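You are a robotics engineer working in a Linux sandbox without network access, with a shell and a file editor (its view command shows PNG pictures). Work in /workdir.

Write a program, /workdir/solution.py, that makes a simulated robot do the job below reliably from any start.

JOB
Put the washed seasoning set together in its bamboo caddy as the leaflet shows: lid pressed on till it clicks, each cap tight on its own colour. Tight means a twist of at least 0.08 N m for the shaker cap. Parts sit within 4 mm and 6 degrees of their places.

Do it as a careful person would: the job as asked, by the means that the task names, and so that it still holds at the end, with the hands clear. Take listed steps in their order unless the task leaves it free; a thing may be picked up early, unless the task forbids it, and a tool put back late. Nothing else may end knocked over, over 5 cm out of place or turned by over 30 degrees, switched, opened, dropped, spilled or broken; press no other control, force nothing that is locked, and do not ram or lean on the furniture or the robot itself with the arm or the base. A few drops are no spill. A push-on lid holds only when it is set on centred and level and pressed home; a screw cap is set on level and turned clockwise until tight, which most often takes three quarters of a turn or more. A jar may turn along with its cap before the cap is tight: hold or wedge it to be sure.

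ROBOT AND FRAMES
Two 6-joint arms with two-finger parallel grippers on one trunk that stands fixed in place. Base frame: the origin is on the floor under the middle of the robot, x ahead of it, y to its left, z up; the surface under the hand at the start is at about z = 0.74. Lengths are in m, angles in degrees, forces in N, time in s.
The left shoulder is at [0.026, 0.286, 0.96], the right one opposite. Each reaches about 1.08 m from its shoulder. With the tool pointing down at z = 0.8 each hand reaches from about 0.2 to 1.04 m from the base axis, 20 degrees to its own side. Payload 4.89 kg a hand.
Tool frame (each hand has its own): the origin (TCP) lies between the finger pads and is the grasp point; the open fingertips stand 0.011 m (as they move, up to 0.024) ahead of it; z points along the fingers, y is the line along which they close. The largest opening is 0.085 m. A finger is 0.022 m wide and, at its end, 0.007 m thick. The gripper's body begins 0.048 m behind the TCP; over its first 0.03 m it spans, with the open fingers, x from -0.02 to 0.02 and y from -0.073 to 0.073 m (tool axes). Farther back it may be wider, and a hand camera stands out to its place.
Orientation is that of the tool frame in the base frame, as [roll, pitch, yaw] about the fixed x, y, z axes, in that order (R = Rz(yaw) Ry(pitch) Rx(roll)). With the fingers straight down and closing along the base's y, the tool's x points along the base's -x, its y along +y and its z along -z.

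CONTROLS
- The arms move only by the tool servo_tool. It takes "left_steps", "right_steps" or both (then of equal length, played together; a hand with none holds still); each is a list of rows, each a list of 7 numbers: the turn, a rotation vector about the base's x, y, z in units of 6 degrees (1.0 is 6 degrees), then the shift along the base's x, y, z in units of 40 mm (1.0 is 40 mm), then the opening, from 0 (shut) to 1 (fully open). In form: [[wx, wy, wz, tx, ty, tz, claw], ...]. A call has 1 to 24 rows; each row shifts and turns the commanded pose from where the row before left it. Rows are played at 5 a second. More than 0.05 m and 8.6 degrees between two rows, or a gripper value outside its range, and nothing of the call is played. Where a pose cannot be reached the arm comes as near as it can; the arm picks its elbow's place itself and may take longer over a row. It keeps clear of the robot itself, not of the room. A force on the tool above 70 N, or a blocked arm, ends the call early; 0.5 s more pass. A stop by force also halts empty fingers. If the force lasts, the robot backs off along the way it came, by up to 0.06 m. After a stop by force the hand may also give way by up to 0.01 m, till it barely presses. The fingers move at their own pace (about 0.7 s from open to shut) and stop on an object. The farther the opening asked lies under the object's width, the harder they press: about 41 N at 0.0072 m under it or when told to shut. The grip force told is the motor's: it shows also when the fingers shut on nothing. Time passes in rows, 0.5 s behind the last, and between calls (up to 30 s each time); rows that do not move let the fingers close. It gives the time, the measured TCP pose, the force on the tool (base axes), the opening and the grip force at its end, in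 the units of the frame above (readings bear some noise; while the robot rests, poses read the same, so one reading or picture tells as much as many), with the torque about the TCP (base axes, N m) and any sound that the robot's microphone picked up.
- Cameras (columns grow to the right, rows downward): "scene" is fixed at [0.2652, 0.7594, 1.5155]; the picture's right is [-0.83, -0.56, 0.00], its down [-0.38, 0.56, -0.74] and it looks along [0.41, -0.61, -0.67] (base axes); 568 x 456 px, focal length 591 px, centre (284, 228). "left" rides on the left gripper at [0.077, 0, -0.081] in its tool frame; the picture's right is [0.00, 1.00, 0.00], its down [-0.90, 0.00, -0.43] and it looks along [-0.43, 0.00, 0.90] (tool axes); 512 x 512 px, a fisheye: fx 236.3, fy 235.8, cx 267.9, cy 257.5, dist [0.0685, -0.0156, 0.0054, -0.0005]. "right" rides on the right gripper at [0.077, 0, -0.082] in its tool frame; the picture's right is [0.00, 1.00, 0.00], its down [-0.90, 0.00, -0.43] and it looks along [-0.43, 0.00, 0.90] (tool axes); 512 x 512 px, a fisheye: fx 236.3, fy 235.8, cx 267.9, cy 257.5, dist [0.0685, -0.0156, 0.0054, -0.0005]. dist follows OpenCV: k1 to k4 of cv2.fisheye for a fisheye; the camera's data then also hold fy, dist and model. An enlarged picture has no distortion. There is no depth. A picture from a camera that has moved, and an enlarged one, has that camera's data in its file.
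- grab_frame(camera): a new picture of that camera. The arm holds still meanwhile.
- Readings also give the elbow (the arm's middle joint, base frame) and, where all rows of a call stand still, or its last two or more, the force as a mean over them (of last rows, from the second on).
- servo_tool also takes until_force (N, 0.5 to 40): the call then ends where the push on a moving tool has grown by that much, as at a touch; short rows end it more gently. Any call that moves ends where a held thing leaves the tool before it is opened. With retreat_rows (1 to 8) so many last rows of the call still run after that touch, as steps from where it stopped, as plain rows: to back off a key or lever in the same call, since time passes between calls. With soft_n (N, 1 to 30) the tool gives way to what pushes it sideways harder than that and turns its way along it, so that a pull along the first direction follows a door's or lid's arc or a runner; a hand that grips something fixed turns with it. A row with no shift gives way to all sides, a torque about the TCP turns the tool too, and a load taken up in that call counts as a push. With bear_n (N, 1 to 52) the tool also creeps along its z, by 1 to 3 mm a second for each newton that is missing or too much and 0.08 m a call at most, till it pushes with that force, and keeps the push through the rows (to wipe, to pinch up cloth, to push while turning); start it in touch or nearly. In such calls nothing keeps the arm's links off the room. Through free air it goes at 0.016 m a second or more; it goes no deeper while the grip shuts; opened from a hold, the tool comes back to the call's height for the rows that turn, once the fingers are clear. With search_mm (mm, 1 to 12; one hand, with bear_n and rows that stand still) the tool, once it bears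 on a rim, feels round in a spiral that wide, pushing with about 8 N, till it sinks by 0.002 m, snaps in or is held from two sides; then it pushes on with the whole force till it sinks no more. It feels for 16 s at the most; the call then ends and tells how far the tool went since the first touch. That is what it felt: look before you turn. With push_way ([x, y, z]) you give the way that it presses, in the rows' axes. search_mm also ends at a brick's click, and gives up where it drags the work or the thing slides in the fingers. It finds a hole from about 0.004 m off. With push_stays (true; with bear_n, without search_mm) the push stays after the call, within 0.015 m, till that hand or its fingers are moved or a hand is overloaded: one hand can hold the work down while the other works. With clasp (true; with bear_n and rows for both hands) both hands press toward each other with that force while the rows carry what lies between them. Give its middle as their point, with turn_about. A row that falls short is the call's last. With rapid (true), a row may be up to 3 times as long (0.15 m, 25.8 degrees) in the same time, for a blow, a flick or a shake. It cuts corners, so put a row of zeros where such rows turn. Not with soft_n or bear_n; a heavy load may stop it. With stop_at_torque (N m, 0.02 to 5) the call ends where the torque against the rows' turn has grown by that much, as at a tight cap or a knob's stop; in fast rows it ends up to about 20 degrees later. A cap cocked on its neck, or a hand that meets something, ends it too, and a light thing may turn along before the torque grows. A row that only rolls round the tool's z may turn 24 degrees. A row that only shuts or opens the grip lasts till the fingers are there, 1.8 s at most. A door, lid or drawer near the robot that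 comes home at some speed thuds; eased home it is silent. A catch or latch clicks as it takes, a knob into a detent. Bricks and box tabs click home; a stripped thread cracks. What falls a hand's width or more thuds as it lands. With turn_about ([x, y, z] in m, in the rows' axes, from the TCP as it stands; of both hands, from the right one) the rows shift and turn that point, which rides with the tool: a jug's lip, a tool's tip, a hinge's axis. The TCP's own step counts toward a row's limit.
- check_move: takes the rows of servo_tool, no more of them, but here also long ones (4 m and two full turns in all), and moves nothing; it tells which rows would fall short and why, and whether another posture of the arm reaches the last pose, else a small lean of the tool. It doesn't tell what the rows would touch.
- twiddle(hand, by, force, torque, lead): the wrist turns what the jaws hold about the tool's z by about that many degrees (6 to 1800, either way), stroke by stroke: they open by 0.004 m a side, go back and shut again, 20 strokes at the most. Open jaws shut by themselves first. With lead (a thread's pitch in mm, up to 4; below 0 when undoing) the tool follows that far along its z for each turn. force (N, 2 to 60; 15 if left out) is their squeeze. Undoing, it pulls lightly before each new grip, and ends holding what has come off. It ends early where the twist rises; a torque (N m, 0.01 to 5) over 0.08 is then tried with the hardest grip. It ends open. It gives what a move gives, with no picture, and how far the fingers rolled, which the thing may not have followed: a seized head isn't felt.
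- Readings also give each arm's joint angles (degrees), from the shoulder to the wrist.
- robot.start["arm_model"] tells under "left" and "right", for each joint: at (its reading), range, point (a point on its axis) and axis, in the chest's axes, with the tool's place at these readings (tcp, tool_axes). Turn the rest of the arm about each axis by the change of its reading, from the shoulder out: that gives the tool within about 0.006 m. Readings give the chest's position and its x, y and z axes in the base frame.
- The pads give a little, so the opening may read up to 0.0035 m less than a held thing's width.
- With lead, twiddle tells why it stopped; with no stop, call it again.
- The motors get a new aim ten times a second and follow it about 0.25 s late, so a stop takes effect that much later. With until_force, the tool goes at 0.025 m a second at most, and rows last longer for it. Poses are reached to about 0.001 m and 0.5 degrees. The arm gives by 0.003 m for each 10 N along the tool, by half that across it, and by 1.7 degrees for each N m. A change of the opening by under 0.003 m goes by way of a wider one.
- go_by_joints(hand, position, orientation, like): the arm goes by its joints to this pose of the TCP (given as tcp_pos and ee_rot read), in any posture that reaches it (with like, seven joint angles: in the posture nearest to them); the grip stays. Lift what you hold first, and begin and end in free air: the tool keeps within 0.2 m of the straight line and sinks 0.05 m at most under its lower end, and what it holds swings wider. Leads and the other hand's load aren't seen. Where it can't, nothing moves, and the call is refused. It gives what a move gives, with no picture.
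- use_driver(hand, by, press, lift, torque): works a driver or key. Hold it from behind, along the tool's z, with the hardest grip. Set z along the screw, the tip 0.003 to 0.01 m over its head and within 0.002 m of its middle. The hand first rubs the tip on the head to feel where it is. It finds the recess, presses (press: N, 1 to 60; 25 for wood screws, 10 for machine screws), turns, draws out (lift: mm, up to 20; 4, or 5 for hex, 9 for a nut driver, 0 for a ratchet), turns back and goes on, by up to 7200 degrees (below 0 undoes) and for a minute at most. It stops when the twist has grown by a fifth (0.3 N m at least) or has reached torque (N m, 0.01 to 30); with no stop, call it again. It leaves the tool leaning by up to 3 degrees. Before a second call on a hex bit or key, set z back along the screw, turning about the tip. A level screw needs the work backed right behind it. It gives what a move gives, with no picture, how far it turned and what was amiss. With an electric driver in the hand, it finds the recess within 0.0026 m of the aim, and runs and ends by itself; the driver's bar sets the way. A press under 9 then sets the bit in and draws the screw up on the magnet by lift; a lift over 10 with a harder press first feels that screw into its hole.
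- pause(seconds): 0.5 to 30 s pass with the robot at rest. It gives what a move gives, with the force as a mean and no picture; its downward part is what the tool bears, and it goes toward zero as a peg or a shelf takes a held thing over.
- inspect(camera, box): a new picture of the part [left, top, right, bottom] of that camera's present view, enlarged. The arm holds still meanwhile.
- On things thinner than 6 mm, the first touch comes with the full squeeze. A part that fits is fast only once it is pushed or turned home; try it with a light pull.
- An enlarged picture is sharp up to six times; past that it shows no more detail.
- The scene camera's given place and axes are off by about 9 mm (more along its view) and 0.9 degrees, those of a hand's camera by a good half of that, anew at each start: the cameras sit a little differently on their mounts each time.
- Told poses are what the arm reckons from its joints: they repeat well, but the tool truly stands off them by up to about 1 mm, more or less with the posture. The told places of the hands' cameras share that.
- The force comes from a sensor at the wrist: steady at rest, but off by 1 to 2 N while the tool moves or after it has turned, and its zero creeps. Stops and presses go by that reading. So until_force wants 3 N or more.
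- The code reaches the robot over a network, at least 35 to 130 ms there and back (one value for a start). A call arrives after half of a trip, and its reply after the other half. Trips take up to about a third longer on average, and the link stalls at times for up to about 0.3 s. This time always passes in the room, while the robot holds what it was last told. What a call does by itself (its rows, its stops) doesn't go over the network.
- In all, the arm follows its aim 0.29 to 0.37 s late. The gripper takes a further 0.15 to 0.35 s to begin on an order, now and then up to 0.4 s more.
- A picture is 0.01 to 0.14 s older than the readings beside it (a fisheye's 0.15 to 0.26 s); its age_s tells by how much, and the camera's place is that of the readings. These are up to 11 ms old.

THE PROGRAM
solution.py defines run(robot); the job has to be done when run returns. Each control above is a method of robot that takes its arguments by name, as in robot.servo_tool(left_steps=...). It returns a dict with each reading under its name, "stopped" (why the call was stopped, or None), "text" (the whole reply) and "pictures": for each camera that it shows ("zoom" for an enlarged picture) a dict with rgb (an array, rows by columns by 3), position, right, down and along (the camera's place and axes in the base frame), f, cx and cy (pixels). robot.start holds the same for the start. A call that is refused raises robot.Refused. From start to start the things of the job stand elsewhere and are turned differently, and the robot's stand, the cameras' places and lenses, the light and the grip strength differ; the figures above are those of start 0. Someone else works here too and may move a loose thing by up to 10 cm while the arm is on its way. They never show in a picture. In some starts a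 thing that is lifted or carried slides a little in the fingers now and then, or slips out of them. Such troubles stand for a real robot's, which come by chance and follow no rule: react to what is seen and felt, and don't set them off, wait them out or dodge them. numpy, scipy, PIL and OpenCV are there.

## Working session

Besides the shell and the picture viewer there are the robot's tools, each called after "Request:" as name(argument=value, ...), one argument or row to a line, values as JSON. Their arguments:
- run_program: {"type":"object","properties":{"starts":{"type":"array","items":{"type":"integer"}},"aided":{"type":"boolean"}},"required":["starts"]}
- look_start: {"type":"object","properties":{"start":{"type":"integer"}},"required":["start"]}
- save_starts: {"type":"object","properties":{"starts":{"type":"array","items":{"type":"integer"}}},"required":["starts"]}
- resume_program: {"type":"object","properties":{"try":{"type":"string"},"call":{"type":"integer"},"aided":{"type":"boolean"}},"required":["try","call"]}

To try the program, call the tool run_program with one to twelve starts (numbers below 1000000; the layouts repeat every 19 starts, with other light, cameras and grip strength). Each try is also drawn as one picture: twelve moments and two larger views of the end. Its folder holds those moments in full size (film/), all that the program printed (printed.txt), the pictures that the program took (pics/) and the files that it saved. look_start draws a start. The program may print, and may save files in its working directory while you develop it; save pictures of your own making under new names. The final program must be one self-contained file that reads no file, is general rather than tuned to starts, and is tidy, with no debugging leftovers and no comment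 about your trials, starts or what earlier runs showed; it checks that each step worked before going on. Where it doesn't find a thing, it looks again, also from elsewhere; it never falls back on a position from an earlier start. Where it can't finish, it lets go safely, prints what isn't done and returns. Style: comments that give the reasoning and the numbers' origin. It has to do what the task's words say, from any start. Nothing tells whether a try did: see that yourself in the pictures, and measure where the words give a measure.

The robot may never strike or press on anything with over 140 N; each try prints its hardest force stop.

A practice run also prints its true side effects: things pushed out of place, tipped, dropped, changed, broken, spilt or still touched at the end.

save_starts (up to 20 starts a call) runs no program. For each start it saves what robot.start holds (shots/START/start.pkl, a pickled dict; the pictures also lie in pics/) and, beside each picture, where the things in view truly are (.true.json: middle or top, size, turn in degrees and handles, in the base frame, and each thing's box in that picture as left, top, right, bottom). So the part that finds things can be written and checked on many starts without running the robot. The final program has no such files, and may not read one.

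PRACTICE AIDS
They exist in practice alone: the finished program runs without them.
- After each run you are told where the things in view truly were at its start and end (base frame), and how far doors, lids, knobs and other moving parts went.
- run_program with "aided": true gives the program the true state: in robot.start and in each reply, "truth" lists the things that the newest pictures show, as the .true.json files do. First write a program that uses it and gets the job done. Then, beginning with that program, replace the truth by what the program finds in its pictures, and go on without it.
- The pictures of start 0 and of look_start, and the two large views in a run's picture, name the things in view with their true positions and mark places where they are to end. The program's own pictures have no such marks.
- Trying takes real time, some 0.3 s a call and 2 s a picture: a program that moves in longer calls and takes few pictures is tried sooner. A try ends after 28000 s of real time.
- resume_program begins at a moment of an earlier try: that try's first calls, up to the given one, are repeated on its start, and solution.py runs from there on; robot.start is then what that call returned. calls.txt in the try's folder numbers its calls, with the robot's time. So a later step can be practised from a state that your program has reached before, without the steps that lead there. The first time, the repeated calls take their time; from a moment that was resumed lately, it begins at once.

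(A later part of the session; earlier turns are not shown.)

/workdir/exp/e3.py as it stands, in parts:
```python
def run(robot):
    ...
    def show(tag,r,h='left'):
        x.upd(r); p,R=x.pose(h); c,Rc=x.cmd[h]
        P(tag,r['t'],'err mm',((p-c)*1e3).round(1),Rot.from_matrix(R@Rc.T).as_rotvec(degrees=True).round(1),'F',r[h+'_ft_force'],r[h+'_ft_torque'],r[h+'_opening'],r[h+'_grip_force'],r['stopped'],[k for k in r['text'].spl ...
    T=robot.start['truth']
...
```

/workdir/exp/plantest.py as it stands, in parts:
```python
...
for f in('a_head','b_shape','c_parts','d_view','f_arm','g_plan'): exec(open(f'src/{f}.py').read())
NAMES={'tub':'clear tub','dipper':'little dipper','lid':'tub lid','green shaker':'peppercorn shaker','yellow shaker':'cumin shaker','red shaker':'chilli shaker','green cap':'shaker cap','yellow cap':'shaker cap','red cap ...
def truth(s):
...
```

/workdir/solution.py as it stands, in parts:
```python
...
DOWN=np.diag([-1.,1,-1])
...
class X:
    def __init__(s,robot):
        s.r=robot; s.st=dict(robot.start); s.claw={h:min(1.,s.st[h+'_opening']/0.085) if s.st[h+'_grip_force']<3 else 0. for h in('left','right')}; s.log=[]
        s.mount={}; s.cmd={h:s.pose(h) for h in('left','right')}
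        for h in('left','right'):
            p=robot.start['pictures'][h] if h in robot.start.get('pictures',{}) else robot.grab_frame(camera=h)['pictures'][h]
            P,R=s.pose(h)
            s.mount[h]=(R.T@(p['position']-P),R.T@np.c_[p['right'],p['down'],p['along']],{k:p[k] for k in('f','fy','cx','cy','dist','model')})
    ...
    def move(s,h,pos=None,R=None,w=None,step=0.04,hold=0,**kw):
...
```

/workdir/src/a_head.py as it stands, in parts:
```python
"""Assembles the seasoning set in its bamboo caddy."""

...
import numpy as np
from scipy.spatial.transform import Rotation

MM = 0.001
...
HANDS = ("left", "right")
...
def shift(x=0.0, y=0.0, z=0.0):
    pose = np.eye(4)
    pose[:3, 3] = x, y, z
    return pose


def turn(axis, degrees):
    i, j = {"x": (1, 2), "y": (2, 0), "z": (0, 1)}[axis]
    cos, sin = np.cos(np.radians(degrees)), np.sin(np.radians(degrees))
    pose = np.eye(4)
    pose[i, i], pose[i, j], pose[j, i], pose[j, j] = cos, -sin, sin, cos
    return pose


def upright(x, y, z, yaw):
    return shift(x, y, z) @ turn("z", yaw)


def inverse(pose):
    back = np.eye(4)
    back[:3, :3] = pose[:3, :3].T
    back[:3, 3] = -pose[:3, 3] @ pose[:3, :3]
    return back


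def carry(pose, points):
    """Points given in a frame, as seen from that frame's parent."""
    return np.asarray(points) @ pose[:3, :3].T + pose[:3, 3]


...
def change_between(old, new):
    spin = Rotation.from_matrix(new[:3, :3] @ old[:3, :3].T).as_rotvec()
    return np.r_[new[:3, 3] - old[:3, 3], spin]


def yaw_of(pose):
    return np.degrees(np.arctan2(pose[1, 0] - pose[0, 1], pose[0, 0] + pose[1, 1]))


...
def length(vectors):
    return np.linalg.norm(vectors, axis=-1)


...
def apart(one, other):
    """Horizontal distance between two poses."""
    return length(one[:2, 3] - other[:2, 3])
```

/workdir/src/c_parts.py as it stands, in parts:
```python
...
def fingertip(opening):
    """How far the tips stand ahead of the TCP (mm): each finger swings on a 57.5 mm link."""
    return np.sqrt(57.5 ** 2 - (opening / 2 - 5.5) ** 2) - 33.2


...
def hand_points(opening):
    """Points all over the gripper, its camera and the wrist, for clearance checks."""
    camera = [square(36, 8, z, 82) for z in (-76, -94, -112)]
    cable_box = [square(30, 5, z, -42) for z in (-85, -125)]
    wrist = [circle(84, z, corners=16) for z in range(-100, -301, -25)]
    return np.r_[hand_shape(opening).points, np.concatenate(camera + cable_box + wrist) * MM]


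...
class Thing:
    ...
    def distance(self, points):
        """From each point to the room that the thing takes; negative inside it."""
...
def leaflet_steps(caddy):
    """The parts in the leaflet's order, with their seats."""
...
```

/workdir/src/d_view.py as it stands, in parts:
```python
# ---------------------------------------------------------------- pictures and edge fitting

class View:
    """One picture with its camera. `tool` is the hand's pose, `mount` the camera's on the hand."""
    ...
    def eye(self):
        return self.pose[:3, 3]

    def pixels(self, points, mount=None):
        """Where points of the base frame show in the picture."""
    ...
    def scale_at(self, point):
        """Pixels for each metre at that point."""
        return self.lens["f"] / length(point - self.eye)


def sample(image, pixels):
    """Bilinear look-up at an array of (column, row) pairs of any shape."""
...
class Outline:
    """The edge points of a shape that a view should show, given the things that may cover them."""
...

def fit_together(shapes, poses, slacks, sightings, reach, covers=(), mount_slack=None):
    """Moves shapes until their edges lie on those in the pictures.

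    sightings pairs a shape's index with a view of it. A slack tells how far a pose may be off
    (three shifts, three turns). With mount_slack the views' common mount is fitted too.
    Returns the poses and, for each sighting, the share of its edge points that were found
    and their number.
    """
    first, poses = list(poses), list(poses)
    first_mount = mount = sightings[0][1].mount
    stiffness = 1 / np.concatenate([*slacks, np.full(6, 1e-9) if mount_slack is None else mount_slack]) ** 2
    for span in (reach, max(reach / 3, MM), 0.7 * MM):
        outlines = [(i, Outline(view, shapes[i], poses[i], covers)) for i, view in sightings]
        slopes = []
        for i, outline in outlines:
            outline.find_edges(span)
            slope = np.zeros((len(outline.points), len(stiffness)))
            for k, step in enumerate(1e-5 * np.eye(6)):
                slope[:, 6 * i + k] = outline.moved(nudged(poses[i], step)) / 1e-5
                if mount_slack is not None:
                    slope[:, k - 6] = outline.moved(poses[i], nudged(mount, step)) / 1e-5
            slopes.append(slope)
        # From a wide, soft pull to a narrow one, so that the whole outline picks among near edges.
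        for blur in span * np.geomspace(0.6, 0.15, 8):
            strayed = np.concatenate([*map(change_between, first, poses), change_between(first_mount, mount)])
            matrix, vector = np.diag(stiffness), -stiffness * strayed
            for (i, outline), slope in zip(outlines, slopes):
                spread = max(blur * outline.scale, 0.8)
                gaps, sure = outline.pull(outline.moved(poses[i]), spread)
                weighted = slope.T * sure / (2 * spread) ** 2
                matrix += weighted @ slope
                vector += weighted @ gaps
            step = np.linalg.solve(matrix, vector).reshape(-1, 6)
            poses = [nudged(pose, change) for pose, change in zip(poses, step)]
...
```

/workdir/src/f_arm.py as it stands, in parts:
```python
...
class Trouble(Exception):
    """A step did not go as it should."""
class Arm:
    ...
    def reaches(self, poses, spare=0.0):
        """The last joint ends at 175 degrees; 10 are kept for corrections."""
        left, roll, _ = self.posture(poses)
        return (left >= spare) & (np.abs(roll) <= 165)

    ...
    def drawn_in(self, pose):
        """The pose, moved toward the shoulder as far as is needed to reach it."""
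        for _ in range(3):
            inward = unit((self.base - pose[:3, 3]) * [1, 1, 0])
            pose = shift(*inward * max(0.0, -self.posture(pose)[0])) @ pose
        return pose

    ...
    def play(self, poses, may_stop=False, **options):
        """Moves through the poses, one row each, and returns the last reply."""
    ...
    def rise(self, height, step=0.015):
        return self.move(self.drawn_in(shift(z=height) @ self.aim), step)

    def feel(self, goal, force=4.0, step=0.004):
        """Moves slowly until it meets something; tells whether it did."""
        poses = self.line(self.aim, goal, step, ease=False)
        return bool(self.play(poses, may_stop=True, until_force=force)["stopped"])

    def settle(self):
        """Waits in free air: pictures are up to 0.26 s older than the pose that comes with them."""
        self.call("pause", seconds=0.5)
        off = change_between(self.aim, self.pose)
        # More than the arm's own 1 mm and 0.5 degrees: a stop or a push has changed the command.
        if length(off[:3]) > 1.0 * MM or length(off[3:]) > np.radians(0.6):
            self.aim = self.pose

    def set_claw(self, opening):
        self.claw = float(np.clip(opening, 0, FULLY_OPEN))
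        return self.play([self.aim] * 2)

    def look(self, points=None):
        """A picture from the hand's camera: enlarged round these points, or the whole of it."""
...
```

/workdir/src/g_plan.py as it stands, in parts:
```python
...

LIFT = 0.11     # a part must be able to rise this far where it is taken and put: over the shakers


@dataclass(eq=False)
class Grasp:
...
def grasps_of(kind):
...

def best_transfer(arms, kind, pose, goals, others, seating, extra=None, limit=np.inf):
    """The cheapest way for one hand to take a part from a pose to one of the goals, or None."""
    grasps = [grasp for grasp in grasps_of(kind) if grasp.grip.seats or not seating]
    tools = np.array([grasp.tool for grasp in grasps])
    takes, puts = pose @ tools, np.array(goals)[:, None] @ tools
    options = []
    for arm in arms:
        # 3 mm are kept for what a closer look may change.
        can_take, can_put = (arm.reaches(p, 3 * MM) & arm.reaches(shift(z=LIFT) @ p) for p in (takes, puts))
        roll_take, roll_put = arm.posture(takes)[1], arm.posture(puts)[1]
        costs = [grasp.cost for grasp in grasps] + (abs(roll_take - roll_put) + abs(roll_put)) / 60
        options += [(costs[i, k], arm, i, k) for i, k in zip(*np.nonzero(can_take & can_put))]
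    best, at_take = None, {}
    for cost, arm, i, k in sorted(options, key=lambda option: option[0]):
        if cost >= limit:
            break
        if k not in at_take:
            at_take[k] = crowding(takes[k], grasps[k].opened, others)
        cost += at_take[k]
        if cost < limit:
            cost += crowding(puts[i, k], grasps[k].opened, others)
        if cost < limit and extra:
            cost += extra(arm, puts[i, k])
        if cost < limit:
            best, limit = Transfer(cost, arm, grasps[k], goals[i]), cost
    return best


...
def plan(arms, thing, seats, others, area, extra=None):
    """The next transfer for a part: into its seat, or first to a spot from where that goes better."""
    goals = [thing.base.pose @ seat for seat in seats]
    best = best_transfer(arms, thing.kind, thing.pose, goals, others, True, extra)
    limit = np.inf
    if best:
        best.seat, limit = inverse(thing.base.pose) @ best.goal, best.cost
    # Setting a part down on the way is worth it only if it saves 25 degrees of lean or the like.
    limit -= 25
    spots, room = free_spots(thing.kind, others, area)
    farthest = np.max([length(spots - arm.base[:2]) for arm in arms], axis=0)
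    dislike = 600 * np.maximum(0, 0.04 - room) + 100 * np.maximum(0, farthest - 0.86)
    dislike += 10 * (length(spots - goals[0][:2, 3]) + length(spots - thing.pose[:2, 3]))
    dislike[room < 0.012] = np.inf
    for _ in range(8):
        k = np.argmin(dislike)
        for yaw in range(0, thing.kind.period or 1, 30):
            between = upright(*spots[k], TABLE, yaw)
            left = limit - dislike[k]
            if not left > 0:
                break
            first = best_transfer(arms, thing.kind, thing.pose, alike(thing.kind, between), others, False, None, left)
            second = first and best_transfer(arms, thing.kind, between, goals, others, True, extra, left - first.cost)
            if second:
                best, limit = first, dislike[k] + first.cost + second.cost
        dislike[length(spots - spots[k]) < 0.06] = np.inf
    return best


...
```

```bash
cd /workdir; python3 - <<'EOF'
import re
s=open('src/g_plan.py').read()
s=s.replace('''LIFT = 0.11     # a part must be able to rise this far where it is taken and put: over the shakers


''','')
s=s.replace("def best_transfer(arms, kind, pose, goals, others, seating, extra=None, limit=np.inf):","def best_transfer(arms, thing, pose, goals, others, seating, extra=None, limit=np.inf):")
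s=s.replace("in grasps_of(kind) if grasp.grip.seats","in grasps_of(thing.kind) if grasp.grip.seats")
s=s.replace('''        # 3 mm are kept for what a closer look may change.
        can_take, can_put = (arm.reaches(p, 3 * MM) & arm.reaches(shift(z=LIFT) @ p) for p in (takes, puts))
''','''        # The part must be able to go straight up and down; 3 mm are kept for what a closer look may change.
        can_take, can_put = (arm.reaches(poses, 3 * MM) & arm.reaches(shift(z=lift) @ poses)
                             for poses, lift in ((takes, 0.06), (puts, thing.depth + 0.015)))
''')
s=s.replace("best_transfer(arms, thing.kind,","best_transfer(arms, thing,")
open('src/g_plan.py','w').write(s)
s=open('src/d_view.py').read()
s=s.replace('''    stiffness = 1 / np.concatenate([*slacks, np.full(6, 1e-9) if mount_slack is None else mount_slack]) ** 2
''','''    stiffness = block_diag(*(np.linalg.inv(s @ s.T) for s in [*slacks, FIXED if mount_slack is None else mount_slack]))
''').replace("np.diag(stiffness), -stiffness * strayed","stiffness.copy(), -stiffness @ strayed")
s=s.replace('''A slack tells how far a pose may be off
    (three shifts, three turns). With''','''A slack's six columns are the changes
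    by which a pose may well be off. With''')
s=s.replace('''def fit_together(''','''def slack(aside, up, tilt, yaw):
    """How far a standing thing's pose may be off, in mm and degrees."""
    return np.diag([aside * MM, aside * MM, up * MM, *np.radians([tilt, tilt, yaw])])


FIXED = slack(0.001, 0.001, 0.001, 0.001)


def fit_together(''')
open('src/d_view.py','w').write(s)
s=open('src/a_head.py').read()
s=s.replace("from scipy.spatial","from scipy.linalg import block_diag\nfrom scipy.spatial")
open('src/a_head.py','w').write(s)
EOF
cat > src/e_find.py <<'EOF'
# ---------------------------------------------------------------- finding things

STANDING = slack(5, 0.15, 0.1, 10)


def fit(view, shape, pose, give, reach=3 * MM, covers=()):
    """The pose that fits one picture best, and the share of the edges that were found there."""
    (pose,), ((share, count),) = fit_together([shape], [pose], [give], [(0, view)], reach, covers)
    return pose, share if count >= 25 else 0.0


def edge_directions(view, blur):
    """For each pixel the cosine and sine of twice the edge's angle, fading out where there is none."""
    smooth = cv2.GaussianBlur(view.tones, None, max(0.7, 0.5 * blur))
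    gx, gy = (cv2.Sobel(smooth, cv2.CV_32F, dx, 1 - dx, scale=1 / 8) for dx in (1, 0))
    xx, yy, xy = (cv2.GaussianBlur(np.sum(a * b, axis=2), None, 0.7 * blur) for a, b in ((gx, gx), (gy, gy), (gx, gy)))
    return np.dstack([xx - yy, 2 * xy]) / (xx + yy + 3.0 / max(blur, 1) ** 2)[..., None]


def search(view, kind, pose, radius, swing=180, covers=(), tries=3):
    """Slides and turns a shape over the table round a pose; returns the best fit and its share of edges."""
    step = 1.5 * MM
    middle = carry(pose, [0, 0, kind.height / 2])
    directions = np.float32(edge_directions(view, 0.8 * step * view.scale_at(middle)))
    ticks = step * np.arange(-round(radius / step), round(radius / step) + 1)
    moves = np.array([move for move in itertools.product(ticks, ticks) if length(move) <= radius + step / 2])
    swing = min(swing, kind.period / 2 if abs(pose[2, 2]) > 0.9 else 180)
    arm = length((carry(pose, kind.hull) - middle)[:, :2]).max()
    found = []
    for yaw in np.linspace(-swing, swing, 1 + 2 * int(np.ceil(np.radians(swing) * arm / (2 * step)))):
        turned = shift(*middle) @ turn("z", yaw) @ shift(*-middle) @ pose
        outline = Outline(view, kind.shape, turned, covers)
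        if len(outline.points) < 25:
            continue
        some = np.linspace(0, len(outline.points) - 1, min(150, len(outline.points))).astype(int)
        points, pixels, (nx, ny) = carry(turned, outline.points[some]), outline.pixels[some], outline.normals[some].T
        drift = np.array([(view.pixels(points + MM * axis) - pixels) / MM for axis in np.eye(3)[:2]])
        there = sample(directions, pixels + np.tensordot(moves, drift, 1))
        scores = (there[..., 0] @ (nx * nx - ny * ny) + there[..., 1] @ (2 * nx * ny)) / len(some)
        found.append((scores.max(), shift(*moves[np.argmax(scores)]) @ turned))
    found.sort(key=lambda item: -item[0])
    fits = [fit(view, kind.shape, guess, STANDING, 2 * step, covers) for _, guess in found[:tries]]
    return max(fits, key=lambda item: item[1], default=(pose, 0.0))


EOF
cat > src/h_job.py <<'EOF'
# ---------------------------------------------------------------- the job

def note(*a):
    pass


def show(*a):
    pass


class Job:
    def __init__(self, robot):
        readings = dict(robot.start)
        self.arms = [Arm(robot, side, readings) for side in HANDS]
        self.caddy = Thing("caddy", CADDY, "bamboo", seated=True)
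        self.parts = leaflet_steps(self.caddy)
        self.things = [self.caddy, *self.parts]
        self.area = None

    def others(self, *left_out):
        return [thing for thing in self.things if thing not in left_out and thing.pose is not None]

    def covers(self, view, thing):
        """The things that may stand between the camera and this one."""
        line = np.linspace(view.eye, thing.pose[:3, 3], 20)
        return [(other.kind.shape, other.pose) for other in self.others(thing)
                if other.distance(line).min() < thing.kind.radius]

    def travel(self, arm, goal, load=None):
        for other in self.arms:
            if other is not arm:
                self.park(other)
        self.fly(arm, goal, load)

    def park(self, arm):
        rest = shift(0.42, 0.62 * arm.sign, 1.0) @ DOWN
        if length(change_between(arm.aim, rest)) > 0.02:
            self.fly(arm, rest)

    def fly(self, arm, goal, load=None):
        points = hand_points(round(max(arm.opening, 0)))
        if load is not None:
            points = np.r_[points, load]
        floor = max(carry(thing.pose, thing.kind.hull)[:, 2].max() for thing in self.parts if thing.pose is not None) + 0.015

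        def aloft(pose):
            return arm.drawn_in(shift(z=max(0.0, floor - carry(pose, points)[:, 2].min())) @ pose)

        up, over = aloft(arm.aim), aloft(goal)
        arm.play(arm.line(arm.aim, up, 0.03) + [aloft(p) for p in arm.line(up, over)] + arm.line(over, goal, 0.03))

    def take(self, thing, transfer):
        arm, grasp = transfer.arm, transfer.grasp
        above = shift(z=thing.kind.height - grasp.grip.low * MM + 0.015)
        arm.claw = grasp.opened
        self.travel(arm, arm.drawn_in(above @ thing.pose @ grasp.tool))
        arm.settle()
        view = arm.look(carry(thing.pose, thing.kind.hull))
        pose, share = search(view, thing.kind, thing.pose, 9 * MM, 10, self.covers(view, thing))
        show("take", thing, view, pose, share)
        if share < 0.4:
            raise Trouble(f"the {thing.name} is not where it was")
        thing.pose = upright(*pose[:2, 3], TABLE, yaw_of(pose if thing.kind.period else thing.pose))
        tool = thing.pose @ grasp.tool
        arm.move(shift(z=-0.008) @ above @ tool)
        if arm.feel(tool, 5):
            raise Trouble(f"the fingers met something at the {thing.name}")
        arm.set_claw(0)
        note("grip", arm.opening, arm.readings[arm.side + "_grip_force"], arm.force)
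        held = inverse(arm.pose) @ thing.pose
        arm.rise(0.02, 0.008)
        note("lifted", arm.opening, arm.force)
        return held

    def in_hand(self, arm, thing, grasp, held, view):
        pose = view.tool @ held
        axes, pads = view.tool[:3, :3], carry(view.tool, [0, 0, (fingertip(grasp.grip.width) - 8) * MM])
        spins = axes * np.radians([1.0, 3, 1.0])
        give = np.block([[axes * [2 * MM, 0.7 * MM, 1 * MM], np.cross(spins.T, pose[:3, 3] - pads).T],
                         [np.zeros((3, 3)), spins]])
        thing.pose = pose
        pose, share = fit(view, thing.kind.shape, pose, give, 4 * MM, self.covers(view, thing))
        show("held", thing, view, pose, share)
        thing.pose = pose
        return inverse(view.tool) @ pose

    def put(self, thing, transfer, held):
        arm, grasp, goal, seat = transfer.arm, transfer.grasp, transfer.goal, transfer.seat
        hover = shift(z=0.01 + (0 if seat is None else thing.depth))
        self.travel(arm, hover @ goal @ inverse(held), carry(held, thing.kind.hull))
        arm.settle()
        view = arm.look(carry(arm.pose @ held, thing.kind.hull))
        held = self.in_hand(arm, thing, grasp, held, view)
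        if seat is not None:
            base = thing.base
            view = arm.look(carry(base.pose, base.kind.hull))
            pose, share = fit(view, base.kind.shape, base.pose, slack(1, 0.15, 0.1, 1), 2.5 * MM, self.covers(view, base))
            show("base", base, view, pose, share)
            base.pose = upright(*pose[:2, 3], base.pose[2, 3], yaw_of(pose))
            goal = base.pose @ seat
        tool = goal @ inverse(held)
        arm.move(shift(z=-0.006) @ hover @ tool)
        note("err", (change_between(arm.aim, arm.pose)[:3] / MM).round(1))
        hit = arm.feel(shift(z=-0.003) @ tool, 4, 0.003)
        note("down", hit, (change_between(tool, arm.pose)[:3] / MM).round(1), arm.force)
        if thing.kind is LID:
            for force in (10, 20, 30, 40):
                reply = arm.play([arm.aim] * 6, may_stop=True, bear_n=force, push_way=[0, 0, -1])
                note("press", force, (change_between(tool, arm.pose)[:3] / MM).round(1), arm.force)
                if "click" in reply["text"]:
                    break
            arm.play([arm.aim] * 6, may_stop=True, bear_n=1, push_way=[0, 0, -1])
            note("relax", (change_between(tool, arm.pose)[:3] / MM).round(1), arm.force)
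            arm.aim = arm.pose
        if thing.kind is CAP:
            axis = (arm.pose @ held)[:3, 3]
            total = 0
            for stroke in range(4):
                begin = arm.aim
                tight = False
                while True:
                    nxt = [shift(*axis) @ turn("z", -6 * k) @ shift(*-axis) @ arm.aim for k in range(1, 6)]
                    if not arm.reaches(nxt[-1]):
                        break
                    reply = arm.play(nxt, may_stop=True, bear_n=3, push_way=[0, 0, -1], stop_at_torque=0.2)
                    total += 30
                    note("screw", total, (change_between(tool, arm.pose)[:3] / MM).round(1), arm.force, reply[arm.side + "_ft_torque"])
                    if reply["stopped"]:
                        tight = True
                        break
                if tight:
                    break
                arm.set_claw(grasp.opened)
                back = arm.aim
                while arm.reaches(shift(*axis) @ turn("z", 6) @ shift(*-axis) @ back):
                    back = shift(*axis) @ turn("z", 6) @ shift(*-axis) @ back
                arm.move(back)
                arm.set_claw(0)
        thing.pose = goal
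        arm.set_claw(grasp.opened)
        arm.rise(thing.kind.height - grasp.grip.low * MM + 0.03)
        arm.settle()
        view = arm.look(carry(thing.pose, thing.kind.hull))
        pose, share = fit(view, thing.kind.shape, goal, slack(2, 1, 1, 3), 3 * MM, self.covers(view, thing))
        show("put", thing, view, pose, share)
        thing.pose = upright(*pose[:2, 3], goal[2, 3], yaw_of(pose))
        thing.seated = seat is not None

    def assemble(self):
        self.survey()
        for thing in self.parts:
            while not thing.seated:
                seats = [seat for seat in thing.seats if not any(
                    other.seated and other.kind is thing.kind and apart(other.pose, thing.base.pose @ seat) < 0.02
                    for other in self.parts)]
                transfer = plan(self.arms, thing, seats, self.others(thing), self.area)
                note("PLAN", thing.name, transfer.arm.side, transfer.grasp.lean, transfer.seat is not None)
                self.put(thing, transfer, self.take(thing, transfer))
        for arm in self.arms:
            self.park(arm)


def run(robot):
    Job(robot).assemble()
EOF
cat > src/z_dev.py <<'EOF'


# ======================================================================== DEV ONLY
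import pickle, time, traceback
_LOG = open("log.txt", "w")
_VIEWS = []
_STATE = {"n": 0, "t": 0, "truth": None}
_NAMES = {'tub': 'clear tub', 'dipper': 'little dipper', 'lid': 'tub lid', 'green shaker': 'peppercorn shaker', 'yellow shaker': 'cumin shaker', 'red shaker': 'chilli shaker', 'green cap': 'shaker cap', 'yellow cap': 'shaker cap', 'red cap': 'shaker cap', 'caddy': 'bamboo caddy'}
np.set_printoptions(suppress=True, linewidth=200)


def note(*a):
    print(f"[{_STATE['n']} {_STATE['t']:.0f}s]", *a, file=_LOG, flush=True)


def _d(a, b):
    return (change_between(a, b) * [1e3, 1e3, 1e3, 57.3, 57.3, 57.3]).round(1)


def show(tag, thing, view, pose, share):
    ref = inverse(view.tool) if tag == "held" else np.eye(4)
    note(f"  v{len(_VIEWS)}", tag, thing.name, "%.2f" % share, _d(ref @ thing.pose, ref @ pose) if thing.pose is not None else pose[:3, 3].round(3))
    job = _STATE["job"]
    _VIEWS.append(dict(tag=tag, name=thing.name, index=job.things.index(thing), pic=dict(view.lens), tool=view.tool, mount=view.mount, opening=view.opening,
                       pose=pose, prior=thing.pose, share=share, world=[t.pose for t in job.things], n=_STATE["n"]))


class _Spy:
    def __init__(self, robot):
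        self._robot, self.start, self.Refused = robot, robot.start, robot.Refused

    def __getattr__(self, name):
        def call(**kw):
            r = getattr(self._robot, name)(**kw)
            _STATE["n"] += 1
            _STATE["t"] = r.get("t", _STATE["t"])
            _STATE["truth"] = r.get("truth")
            odd = [k for k in r["text"].split("\n") if not k.startswith(("left_", "right_", "t:", "chest", "left joints", "right joints", "taken")) and "times" not in k and "as much as was asked" not in k]
            if odd:
                note("   !", name, odd)
            return r
        return call


def _truth_survey(self):
    T = list(self.arms[0].robot.start["truth"])
    views = [View(a.robot.start["pictures"][a.side], a.pose, a.mount) for a in self.arms]
    for p in self.things:
        c = [t for t in T if t["name"] == _NAMES.get(p.name, p.name)]
        if p.kind is CAP:
            def hue(t):
                X = np.array(t["centre"]) + [0, 0, 0.008]
                v = min(views, key=lambda v: length(v.eye - X))
                r, g, b = sample(v.rgb, v.pixels(X[None]))[0]
                return r / g
            c.sort(key=hue)
        T.remove(c[0])
        p.pose = upright(*c[0]["centre"][:2], TABLE, c[0]["yaw"])
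    self.area = cv2.convexHull(np.float32([p.pose[:2, 3] for p in self.parts]))[:, 0]
    for arm in self.arms:
        self.calibrate(arm)


def _calibrate(self, arm):
    near = sorted(self.parts, key=lambda t: length(t.pose[:2, 3] - [0.7, 0.3 * arm.sign]))
    focus = np.mean([t.pose[:3, 3] for t in near[:2]], axis=0)
    views = []
    for yaw, height in ((-135, 0.2), (-45, 0.14), (45, 0.26), (135, 0.14)):
        self.travel(arm, arm.drawn_in(upright(*focus[:2], TABLE + height, yaw) @ DOWN))
        arm.settle()
        views.append(arm.look(carry(arm.pose, [[0.09, 0.1, 0.14], [0.09, -0.1, 0.14], [-0.07, 0, 0.14]])))
    things = self.others()
    S = [(i, v) for i, t in enumerate(things) for v in views if Outline(v, t.kind.shape, t.pose).share_seen > 0.4]
    poses, m = fit_together([t.kind.shape for t in things], [t.pose for t in things], [slack(3, 0.01, 0.01, 3)] * len(things), S, 9 * MM, mount_slack=slack(4, 4, 0.6, 0.6))
    arm.mount = views[0].mount
    note("mount", arm.side, _d(arm.told_mount, arm.mount), [(things[i].name[:5], round(float(a), 2)) for (i, v), (a, b) in zip(S, m)])
    for v in views:
        show("cal", things[0], v, poses[0], 0)


if "truth" and not hasattr(Job, "survey"):
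    Job.survey, Job.calibrate = _truth_survey, _calibrate


def run(robot):
    t0 = time.time()
    job = _STATE["job"] = Job(_Spy(robot))
    try:
        job.assemble()
    except Exception:
        note(traceback.format_exc())
        print("CRASH", traceback.format_exc()[-300:])
    note("END real %.0f cpu %.0f" % (time.time() - t0, time.process_time()))
    pickle.dump(_VIEWS, open("views.pkl", "wb"))
EOF
cat > build.sh <<'EOF'
#!/bin/bash
# ./build.sh [dev]  -> solution.py
cd /workdir; cat src/[a-h]_*.py > solution.py; [ "$1" = dev ] && cat src/z_dev.py >> solution.py; [ -n "$2" ] && cat $2 >> solution.py; python3 -c "import ast;ast.parse(open('solution.py').read())"
EOF
chmod +x build.sh; ./build.sh dev; python3 exp/plantest.py | grep -E '^(8|15) '
```

```text
8 tub:L0 wel:L0 cup:R15>L0 cup:L0 cup:R0>L-5 cup:L25(26) dip:L0(20) fra:L0 lid:L0 sha:R0 sha:R-5 sha:R20 cap:R0 cap:R-5 cap:R15 2s
15 tub:L0 wel:L0 cup:R-15 cup:L0 cup:L0 cup:R0>L15 dip:R-40(21) fra:L0 lid:L0 sha:R0 sha:R10 sha:R-20* cap:R0 cap:L-5 cap:R-20 2s
```

Request:
run_program(
  starts=[0],
  aided=true,
)

```text
start 0: the program ran to its end; ended at 695 s after 380 calls; force stops 0; side effects: none; picture: runs/008_start0/film.png
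truly, at the start (base frame, m): clear tub middle [0.802, 0.28, 0.776], turned 180.0 degrees; dipper well middle [0.622, -0.039, 0.763], turned 126.0 degrees; corner cup middle [0.564, -0.121, 0.765], turned 146.0 degrees; corner cup middle [0.642, -0.469, 0.765], turned -57.0 degrees; corner cup middle [0.73, -0.144, 0.765], turned 11.0 degrees; corner cup middle [0.951, -0.285, 0.765], turned -19.0 degrees; little dipper middle [0.611, 0.061, 0.77], turned 145.0 degrees; seal frame middle [0.627, 0.257, 0.745], turned -92.0 degrees; chilli shaker middle [0.632, -0.359, 0.78], turned 163.0 degrees; cumin shaker middle [0.761, -0.319, 0.78], turned 66.0 degrees; peppercorn shaker middle [0.684, -0.23, 0.78], turned -66.0 degrees; tub lid middle [0.719, 0.482, 0.756], turned -5.0 degrees; shaker cap middle [0.586, -0.21, 0.748], turned 61.0 degrees; shaker cap middle [0.603, 0.119, 0.748], turned 46.0 degrees; shaker cap middle [0.825, -0.202, 0.748], turned 31.0 degrees; bamboo caddy middle [0.79, 0.047, 0.752], turned -90.0 degrees
truly, at the end (base frame, m): clear tub middle [0.792, 0.085, 0.784], turned 178.0 degrees; dipper well middle [0.792, 0.085, 0.775], turned 178.0 degrees; corner cup middle [0.756, 0.054, 0.777], turned 178.0 degrees; corner cup middle [0.824, 0.051, 0.777], turned -92.0 degrees; corner cup middle [0.826, 0.117, 0.777], turned -2.0 degrees; corner cup middle [0.759, 0.119, 0.777], turned 88.0 degrees; little dipper middle [0.793, 0.085, 0.788], turned 87.0 degrees; seal frame middle [0.791, 0.085, 0.819], turned -92.0 degrees; chilli shaker middle [0.852, -0.04, 0.788], turned 179.0 degrees; cumin shaker middle [0.788, -0.038, 0.788], turned 90.0 degrees; peppercorn shaker middle [0.725, -0.036, 0.788], turned -91.0 degrees; tub lid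 middle [0.792, 0.085, 0.834], turned -3.0 degrees; shaker cap middle [0.852, -0.04, 0.825], turned -106.0 degrees; shaker cap middle [0.788, -0.038, 0.825], turned -150.0 degrees; shaker cap middle [0.725, -0.036, 0.825], turned -136.0 degrees
```

```bash
cd /workdir; D=$(ls -d runs/* | tail -1); cut -c1-260 $D/log.txt
```

```text
[13 25s] mount left [-0.3  1.6  0.2 -0.1  0.4  0.3] [('tub', 1.0), ('tub', 0.82), ('tub', 0.96), ('tub', 0.95), ('seal ', 0.95), ('seal ', 0.91), ('seal ', 1.0), ('seal ', 0.91), ('lid', 0.99), ('yello', 0.95)]
[13 25s]   v0 cal caddy 0.00 [0. 0. 0. 0. 0. 0.]
[13 25s]   v1 cal caddy 0.00 [0. 0. 0. 0. 0. 0.]
[13 25s]   v2 cal caddy 0.00 [0. 0. 0. 0. 0. 0.]
[13 25s]   v3 cal caddy 0.00 [0. 0. 0. 0. 0. 0.]
[26 53s] mount right [-0.5 -1.9 -0.2  0.  -0.2 -0.1] [('corne', 0.75), ('corne', 0.81), ('corne', 0.76), ('corne', 0.89), ('corne', 0.82), ('green', 0.78), ('green', 0.94), ('green', 0.71), ('green', 0.86), ('yello', 0.87), ('yello', 0.88), ('yello', 0.74), ('
[26 53s]   v4 cal caddy 0.00 [0. 0. 0. 0. 0. 0.]
[26 53s]   v5 cal caddy 0.00 [0. 0. 0. 0. 0. 0.]
[26 53s]   v6 cal caddy 0.00 [0. 0. 0. 0. 0. 0.]
[26 53s]   v7 cal caddy 0.00 [0. 0. 0. 0. 0. 0.]
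[26 53s] PLAN tub left 0 True
[30 65s]   v8 take tub 0.85 [ 0.3 -0.2  0.1  0.1  0.1  0. ]
[33 70s] grip 2.9 36.3 [ 0.4  0.1 -0.4]
[34 72s] lifted 2.9 [ 0.5  0.1 -1.6]
[37 77s]   v9 held tub 0.58 [ 2.8  1.2 -0.   0.1  2.4 -0.2]
[38 77s]   v10 base caddy 0.90 [-0.5  0.3 -0.   0.  -0.   0.1]
[39 78s] err [ 0.2 -0.3  0.1]
[40 81s] down True [-0.2  0.2  2.5] [-0.3  0.2 -0.9]
[44 85s]   v11 put tub 0.71 [-0.4  1.3  2.6  0.5 -0.1 -0.1]
[44 85s] PLAN dipper well left 0 True
[47 91s]   v12 take dipper well 1.00 [-0.7 -0.   0.6  0.1  0.   0.1]
[50 96s] grip 29.3 40.4 [-0.2  0.7  0.3]
[51 97s] lifted 29.3 [ 0.   0.8 -1.2]
[54 103s]   v13 held dipper well 0.99 [-0.4 -0.2 -1.1 -0.2 -0.4 -0.7]
[55 103s]   v14 base tub 0.75 [-0.4 -2.6  0.2 -0.1  0.   0. ]
[56 104s] err [-0.5  0.4 -0.8]
[57 106s] down True [-0.6  0.5  8.1] [0.3 0.2 1.1]
[61 110s]   v15 put dipper well 0.70 [ 3.3  0.4 -2.9  0.1 -0.8  0.2]
[61 110s] PLAN corner cup left 0 True
[64 115s]   v16 take corner cup 0.82 [-0.3  0.5  0.4 -0.  -0.1  0.3]
[67 119s] grip 2.9 36.0 [ 0.1 -1.   0.5]
[68 121s] lifted 2.9 [-0.5 -0.3 -1.1]
[71 126s]   v17 held corner cup 0.88 [-0.4  1.5 -0.7 -0.2 -0.3  0.1]
[72 126s]   v18 base tub 0.75 [ 0.9  1.2 -0.2 -0.1 -0.1 -0. ]
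[73 127s] err [ 0.1 -0.2  0.3]
[75 134s] down True [-0.1 -0.1  1.6] [0.4 0.4 0.5]
[79 139s]   v19 put corner cup 0.81 [ 0.   0.3  1.6  0.1 -0.3 -0.2]
[79 139s] PLAN corner cup right 0 True
[83 151s]   v20 take corner cup 0.81 [-0.3 -0.4  0.1  0.2 -0.  -0.2]
[86 156s] grip 2.9 35.0 [-0.8 -0.5  0.4]
[87 157s] lifted 2.9 [-0.3 -0.2 -0.3]
[90 164s]   v21 held corner cup 0.80 [ 1.4  1.7 -0.2 -0.1 -0.4  0. ]
[91 164s]   v22 base tub 0.78 [ 0.  -1.3 -0.1 -0.2  0.1 -0. ]
[92 165s] err [-0.1 -0.4  0.4]
[94 172s] down True [ 0.6 -0.2  1.6] [-0.5  0.4  0.4]
[98 176s]   v23 put corner cup 0.80 [ 0.1  1.   1.1  0.3 -0.3 -0.2]
[98 176s] PLAN corner cup left 0 True
[103 190s]   v24 take corner cup 0.84 [-0.   0.3  0.5  0.1 -0.1 -0.3]
[106 195s] grip 2.9 35.8 [ 0.6 -0.5 -0.1]
[107 197s] lifted 2.9 [ 0.5  0.1 -1.3]
[110 202s]   v25 held corner cup 0.86 [-0.3 -1.6  3.1 -0.5 -0.5 -0.4]
[111 202s]   v26 base tub 0.96 [ 0.3 -0.3  0.1 -0.1 -0.1 -0.2]
[112 203s] err [ 0.2 -0.1  0.4]
[114 210s] down True [ 0.2 -0.2  2.6] [0.1 0.2 0.7]
[118 214s]   v27 put corner cup 0.76 [ 0.3  0.9  1.2  0.4 -0.2  0.3]
[118 214s] PLAN corner cup right 0 True
[122 226s]   v28 take corner cup 0.84 [-0.5 -0.4  0.1  0.1 -0.2  0.2]
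[125 231s] grip 2.9 35.9 [ 0.9 -0.8 -0.4]
[126 232s] lifted 2.9 [ 1.5 -0.6 -1.2]
[129 239s]   v29 held corner cup 0.87 [-0.1 -1.4 -0.4 -0.4 -0.5 -0.4]
[130 239s]   v30 base tub 0.96 [ 0.3  0.6 -0.2  0.   0.   0.3]
[131 240s] err [0.3 0.3 0.1]
[133 247s] down True [0.9 0.  2. ] [-0.1  0.2  0.3]
[137 252s]   v31 put corner cup 0.80 [ 0.   1.5  1.1  0.8 -0.1  0. ]
[137 252s] PLAN dipper right 0 True
[140 256s]   v32 take dipper 0.95 [ 0.3 -0.1  0.1 -0.  -0.1  1.9]
[143 260s] grip 3.2 35.8 [ 0.  -0.1 -0.1]
[144 262s] lifted 3.2 [-0.3 -0.1 -0.9]
[147 267s]   v33 held dipper 0.94 [ 0.3 -0.4 -0.4  0.9 -0.1 -1.2]
[148 267s]   v34 base dipper well 0.83 [-2.2  0.7  0.1  0.  -0.  -0.7]
[149 268s] err [ 0.7 -0.   0.4]
[150 273s] down True [0.5 0.2 0.2] [ 0.9 -1.   0.1]
[154 277s]   v35 put dipper 0.81 [ 0.4  0.1  0.7  0.  -0.4 -2. ]
[154 277s] PLAN seal frame left 0 True
[159 290s]   v36 take seal frame 0.85 [-0.2 -0.1 -0.  -0.  -0.  -0. ]
[162 294s] grip 9.6 41.3 [ 0.2 -0.4 -0.4]
[163 296s] lifted 9.6 [-0.7 -0.8 -1.1]
[166 300s]   v37 held seal frame 0.95 [ 0.4 -0.4  0.2 -0.1  0.   0.1]
[167 300s]   v38 base tub 0.78 [-0.4  0.4  0.1 -0.  -0.  -0.4]
[168 302s] err [-0.7  0.4  0.5]
[169 304s] down True [-0.4 -0.1 -0.2] [-0.4  0.5  1. ]
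[173 308s]   v39 put seal frame 0.84 [-0.5  0.6 -0.  -0.1 -0.1 -0.2]
[173 308s] PLAN lid left 0 True
[176 314s]   v40 take lid 0.99 [-0.2 -0.1  0.4 -0.  -0.   0.6]
[179 319s] grip 27.599999999999998 40.0 [-0.6 -0.1  1.3]
[180 320s] lifted 27.599999999999998 [ 0.1  0.2 -1.1]
[183 326s]   v41 held lid 0.92 [-0.3  0.2 -0.6 -0.1  0.1 -0.1]
[184 326s]   v42 base seal frame 0.95 [-0.1  0.3  0.2  0.  -0.  -0. ]
[185 327s] err [-0.4 -0.2 -0.1]
[186 329s] down True [0.2 0.  2. ] [-0.5  0.   1.3]
[187 331s] press 10 [ 0.5 -0.1  1.8] [-1.1  0.4  8.1]
[188 333s]    ! servo_tool ['heard: snap']
[188 333s] press 20 [ 1.1 -0.1  0.8] [-3.7  2.1 19. ]
[189 335s] press 30 [ 1.2 -0.3  0.7] [-2.9  2.2 27.8]
[190 337s] press 40 [ 1.6 -0.5 -1.2] [-4.8  3.  38.9]
[191 339s] relax [ 0.9 -0.3 -0.9] [ 2.3 -0.1  0.3]
[195 343s]   v43 put lid 0.87 [ 0.7  0.3  0.6  0.1 -0.1 -0.5]
[195 343s] PLAN green shaker right 0 True
[199 355s]   v44 take green shaker 0.98 [-0.5 -0.2 -0.3  0.   0.1 -0.3]
[202 361s] grip 42.0 40.0 [-0.1  0.3 -0.3]
[203 363s] lifted 42.0 [-0.5  0.3 -2.1]
[206 369s]   v45 held green shaker 0.96 [ 0.6  0.1  0.7  0.   0.4 -0.3]
[207 369s]   v46 base caddy 0.81 [-0.2 -0.6 -0.   0.  -0.  -0.1]
[208 370s] err [-0.1  0.   0. ]
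[209 373s] down True [ 0.2  0.2 -0.5] [0.3 0.5 0.2]
[213 377s]   v47 put green shaker 0.95 [ 0.1  0.9 -0.8  0.   0.2  0.1]
[213 377s] PLAN yellow shaker right 0 True
[216 382s]   v48 take yellow shaker 0.99 [ 0.1 -0.1 -0.3  0.1  0.1  0.3]
[219 388s] grip 42.0 40.1 [-0.1  0.5  0.7]
[220 390s] lifted 42.0 [ 0.6  0.5 -1.5]
[223 396s]   v49 held yellow shaker 0.95 [ 0.2 -0.4  0.5  0.   0.5  0.2]
[224 396s]   v50 base caddy 0.69 [ 0.3 -0.3  0.   0.   0.   0.1]
[225 397s] err [-0.  -0.3 -0.1]
[226 400s] down True [ 0.2 -0.2 -0.2] [-1.3  0.1  0.6]
[230 405s]   v51 put yellow shaker 0.97 [ 0.3  0.2 -0.4  0.1  0.2 -0.1]
[230 405s] PLAN red shaker right 0 True
[233 409s]   v52 take red shaker 0.98 [ 0.1  0.4 -0.4  0.   0.1  0.5]
[236 416s] grip 42.0 40.3 [ 0.3  0.1 -0.5]
[237 417s] lifted 42.0 [ 0.3  0.  -1.5]
[240 424s]   v53 held red shaker 0.97 [ 0.2 -0.6  0.6  0.   0.5 -0.1]
[241 424s]   v54 base caddy 0.57 [ 0.2 -0.1 -0.1  0.  -0.1 -0.4]
[242 425s] err [-0.6 -0.6 -0.1]
[243 428s] down True [-0.4 -0.5 -0.4] [0.  0.4 0.5]
[247 433s]   v55 put red shaker 0.97 [-0.2 -0.2 -0.4  0.   0.2 -0.3]
[247 433s] PLAN green cap right 0 True
[250 438s]   v56 take green cap 0.99 [-0.1 -0.4  0.1  0.   0.   8.1]
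[253 443s] grip 36.8 40.7 [ 0.  -0.4 -0.2]
[254 445s] lifted 36.8 [ 0.6 -0.4 -1. ]
[257 449s]   v57 held green cap 0.93 [-1.  -0.1  0.8  0.3 -1.9 -0.1]
[258 449s]   v58 base green shaker 0.96 [-0.2 -0.2 -0.   0.   0.  -0.1]
[259 451s] err [-0.3  0.  -0.3]
[260 453s] down True [0.2 0.1 2.3] [ 0.6 -0.2  1.8]
[261 454s] screw 30 [0.  0.7 1.8] [ 1.  -0.3  2. ] [0.11, 0.03, 0.01]
[262 456s] screw 60 [0.  0.8 1.5] [ 3.2 -0.7  2.8] [0.1, -0.18, 0.01]
[263 458s] screw 90 [0.7 1.4 1.4] [ 0.7 -1.5  3.1] [0.2, 0.01, 0.02]
[264 460s] screw 120 [1.1 0.9 1.5] [ 0.4 -1.8  2. ] [0.17, -0.12, 0.02]
[265 462s] screw 150 [1.1 1.  1.2] [ 0.8 -3.1  3. ] [-0.01, -0.17, 0.03]
[270 478s] screw 180 [1.2 0.5 1. ] [1.2 0.8 3.7] [-0.11, 0.19, -0.02]
[271 479s] screw 210 [1.4 0.5 0.9] [1.4 0.9 0.9] [-0.1, 0.1, -0.03]
[272 481s] screw 240 [0.9 0.5 0.5] [1.8 0.7 2.5] [-0.13, -0.03, -0.02]
[273 483s] screw 270 [0.6 0.  0.4] [2.  0.2 2.9] [-0.15, -0.04, -0.01]
[274 484s] screw 300 [0.6 0.1 0.1] [ 0.5 -1.7  5.2] [-0.26, 0.05, 0.0]
[275 486s] screw 330 [ 0.5  0.3 -0.1] [ 1.3 -2.   2.4] [-0.29, -0.09, 0.01]
[276 488s] screw 360 [ 0.4  0.8 -0.4] [ 1.7 -3.   4.1] [-0.06, -0.09, 0.01]
[277 490s] screw 390 [ 0.1  1.3 -0.5] [ 1.8 -2.4  4.2] [-0.12, -0.1, 0.02]
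[278 492s] screw 420 [ 0.5  1.4 -0.7] [ 0.9 -0.7  3.2] [0.12, -0.06, 0.03]
[279 493s] screw 450 [ 1.4  1.5 -0.9] [-0.3 -1.8  4.3] [0.11, -0.11, 0.02]
[284 509s] screw 480 [ 1.5  1.4 -0.7] [0.1 0.3 3.3] [-0.05, 0.04, 0.0]
[285 511s] screw 510 [ 1.4  1.  -1.2] [ 2.7 -0.1  2.6] [-0.06, -0.01, -0.02]
[286 512s] screw 540 [ 1.6  0.7 -1.3] [ 2.2 -0.6  2.4] [-0.19, -0.14, 0.12]
[287 514s]    ! servo_tool ['stopped in row 3 (right hand): the torque grew by the amount asked; the commanded pose is now the measured one']
[287 514s] screw 570 [ 0.7  0.7 -2.1] [ 1.1  0.7 -1.2] [0.04, 0.08, -0.04]
[291 518s]   v59 put green cap 0.97 [-0.5  0.5 -1.6  0.   0.2  0.6]
[291 518s] PLAN yellow cap right 0 True
[294 524s]   v60 take yellow cap 1.00 [  0.1   0.2   0.   -0.    0.  -10.6]
[297 529s] grip 36.4 41.0 [ 0.5  0.3 -0.2]
[298 530s] lifted 36.4 [ 0.2  0.2 -0.6]
[301 536s]   v61 held yellow cap 0.96 [-0.  -0.3  0.5 -0.3 -0.6  0.1]
[302 536s]   v62 base yellow shaker 0.95 [-1.1  0.1 -0.1 -0.   0.  -0.9]
[303 537s] err [ 0.5 -0.1 -0.6]
[304 539s] down True [-0.1  0.1  2.6] [-0.5 -0.4  0.4]
[305 540s] screw 30 [0.2 0.3 2.3] [-1.7  1.   3. ] [0.04, -0.14, 0.03]
[306 542s] screw 60 [0.1 0.5 2.1] [-0.6  0.1  2.4] [0.12, -0.34, 0.03]
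[307 544s] screw 90 [0.5 0.3 1.9] [-0.9 -0.1  2.4] [0.14, -0.18, 0.02]
[308 546s] screw 120 [0.8 0.5 1.6] [-1.1 -1.   3.4] [0.27, -0.38, 0.04]
[309 547s] screw 150 [0.7 0.  1.4] [-1.7 -2.1  3.5] [0.24, -0.27, 0.03]
[314 563s] screw 180 [0.5 0.  1.6] [ 0.1 -0.1  2.7] [-0.11, 0.19, -0.02]
[315 565s] screw 210 [0.4 0.  1.4] [-0.9  0.5  3. ] [-0.16, 0.05, 0.01]
[316 566s] screw 240 [0.1 0.2 1.4] [-0.3  0.3  1.8] [-0.06, 0.1, -0.01]
[317 568s] screw 270 [0.1 0.3 1.2] [-1.3  0.9  4.2] [-0.16, 0.06, 0.01]
[318 570s] screw 300 [0.1 0.5 0.9] [-0.6  0.5  4. ] [-0.07, 0.07, 0.02]
[319 572s] screw 330 [0.  0.4 0.6] [-0.4  0.3  3.7] [0.02, -0.06, 0.01]
[320 574s] screw 360 [0.1 0.4 0.4] [-0.3 -0.7  1.7] [0.12, -0.11, 0.02]
[321 575s] screw 390 [0.3 0.4 0.1] [-0.4 -0.7  2.7] [0.12, -0.13, 0.01]
[322 577s] screw 420 [ 0.8  0.4 -0.1] [-1.1 -1.2  2.2] [0.19, -0.18, 0.03]
[323 579s] screw 450 [ 0.9  0.3 -0.4] [-2.3 -1.9  3.5] [0.24, -0.32, 0.03]
[328 594s] screw 480 [ 0.3  0.2 -1. ] [-0.6  0.2  4.8] [-0.16, 0.24, 0.0]
[329 596s] screw 510 [ 0.3  0.3 -1.2] [-1.2  0.4  2.8] [-0.14, 0.1, -0.01]
[330 597s] screw 540 [ 0.4  0.2 -1.6] [-0.8  0.3  3.4] [-0.07, 0.15, 0.12]
[331 598s]    ! servo_tool ['stopped in row 3 (right hand): the torque grew by the amount asked; the commanded pose is now the measured one']
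[331 598s] screw 570 [ 0.3  0.1 -2. ] [ 0.2  0.3 -1.6] [-0.04, 0.05, -0.03]
[335 603s]   v63 put yellow cap 1.00 [-0.5  0.4 -1.1 -0.   0.1  0.5]
[335 603s] PLAN red cap right 0 True
[338 609s]   v64 take red cap 1.00 [ 0.1 -0.2  0.1  0.   0.  11.8]
[341 614s] grip 36.8 40.6 [ 0.3  0.1 -0.6]
[342 616s] lifted 36.8 [ 0.   0.2 -0.9]
[345 621s]   v65 held red cap 0.96 [-0.1 -0.1  0.4 -0.3 -0.4 -0. ]
[346 621s]   v66 base red shaker 0.94 [-1.3 -0.2 -0.  -0.   0.  -0.8]
[347 623s] err [ 0.1 -0.   0.4]
[348 625s] down True [ 0.  -0.   2.9] [-0.6 -0.1  0.9]
[349 626s] screw 30 [ 0.1 -0.1  2.6] [-0.5 -0.4  3.2] [0.08, -0.18, 0.03]
[350 628s] screw 60 [ 0.2 -0.4  2.4] [-0.3 -0.5  1.7] [0.14, -0.24, 0.03]
[351 630s] screw 90 [ 0.6 -0.3  2. ] [ 1.1 -0.3  2.1] [0.19, -0.21, 0.04]
[352 632s] screw 120 [ 0.9 -0.3  1.8] [ 0.3 -1.4  2.9] [-0.04, -0.22, 0.02]
[353 633s] screw 150 [ 0.7 -0.   1.6] [-0.6 -2.3  3.4] [0.03, -0.37, 0.03]
[358 650s] screw 180 [0.5 0.1 1.7] [0.  1.1 3.8] [-0.25, 0.24, 0.0]
[359 651s] screw 210 [ 0.3 -0.3  1.5] [-0.2  1.1  3.2] [-0.17, 0.15, 0.0]
[360 653s] screw 240 [ 0.2 -0.3  1.3] [-0.9  1.4  4.9] [-0.17, 0.06, 0.01]
[361 655s] screw 270 [ 0.1 -0.3  1. ] [-0.6  1.5  3.3] [-0.12, -0.02, 0.01]
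[362 657s] screw 300 [ 0.3 -0.2  0.7] [-0.4  1.   2.5] [-0.03, -0.01, 0.02]
[363 658s] screw 330 [ 0.2 -0.2  0.5] [0.8 0.8 2.2] [0.08, -0.17, 0.01]
[364 660s] screw 360 [ 0.4 -0.1  0.2] [ 0.  -0.2  2.4] [0.06, -0.12, 0.03]
[365 662s] screw 390 [ 0.4 -0.2  0. ] [ 0.1 -1.   2.6] [0.16, -0.15, 0.03]
[366 664s] screw 420 [ 0.3 -0.4 -0.2] [ 0.9 -0.1  3.3] [0.21, -0.31, 0.04]
[367 665s] screw 450 [ 0.4 -0.4 -0.2] [-1.1 -1.4  3.7] [0.23, -0.28, 0.03]
[372 680s] screw 480 [ 0.1 -0.1 -0.2] [1.  1.3 2.4] [-0.23, 0.23, 0.01]
[373 682s] screw 510 [ 0.1  0.2 -0.5] [1.9 1.7 2.5] [-0.07, 0.01, 0.01]
[374 684s] screw 540 [ 0.4  0.3 -0.6] [1.5 2.4 2.9] [-0.01, -0.02, 0.14]
[375 685s]    ! servo_tool ['stopped in row 3 (right hand): the torque grew by the amount asked; the commanded pose is now the measured one']
[375 685s] screw 570 [ 0.  -0.3 -1.2] [ 0.5  1.1 -1.9] [-0.14, 0.21, -0.02]
[379 690s]   v67 put red cap 1.00 [-0.3 -0.2 -1.4  0.1 -0.  -0. ]
[380 695s] END real 1039 cpu 8
```

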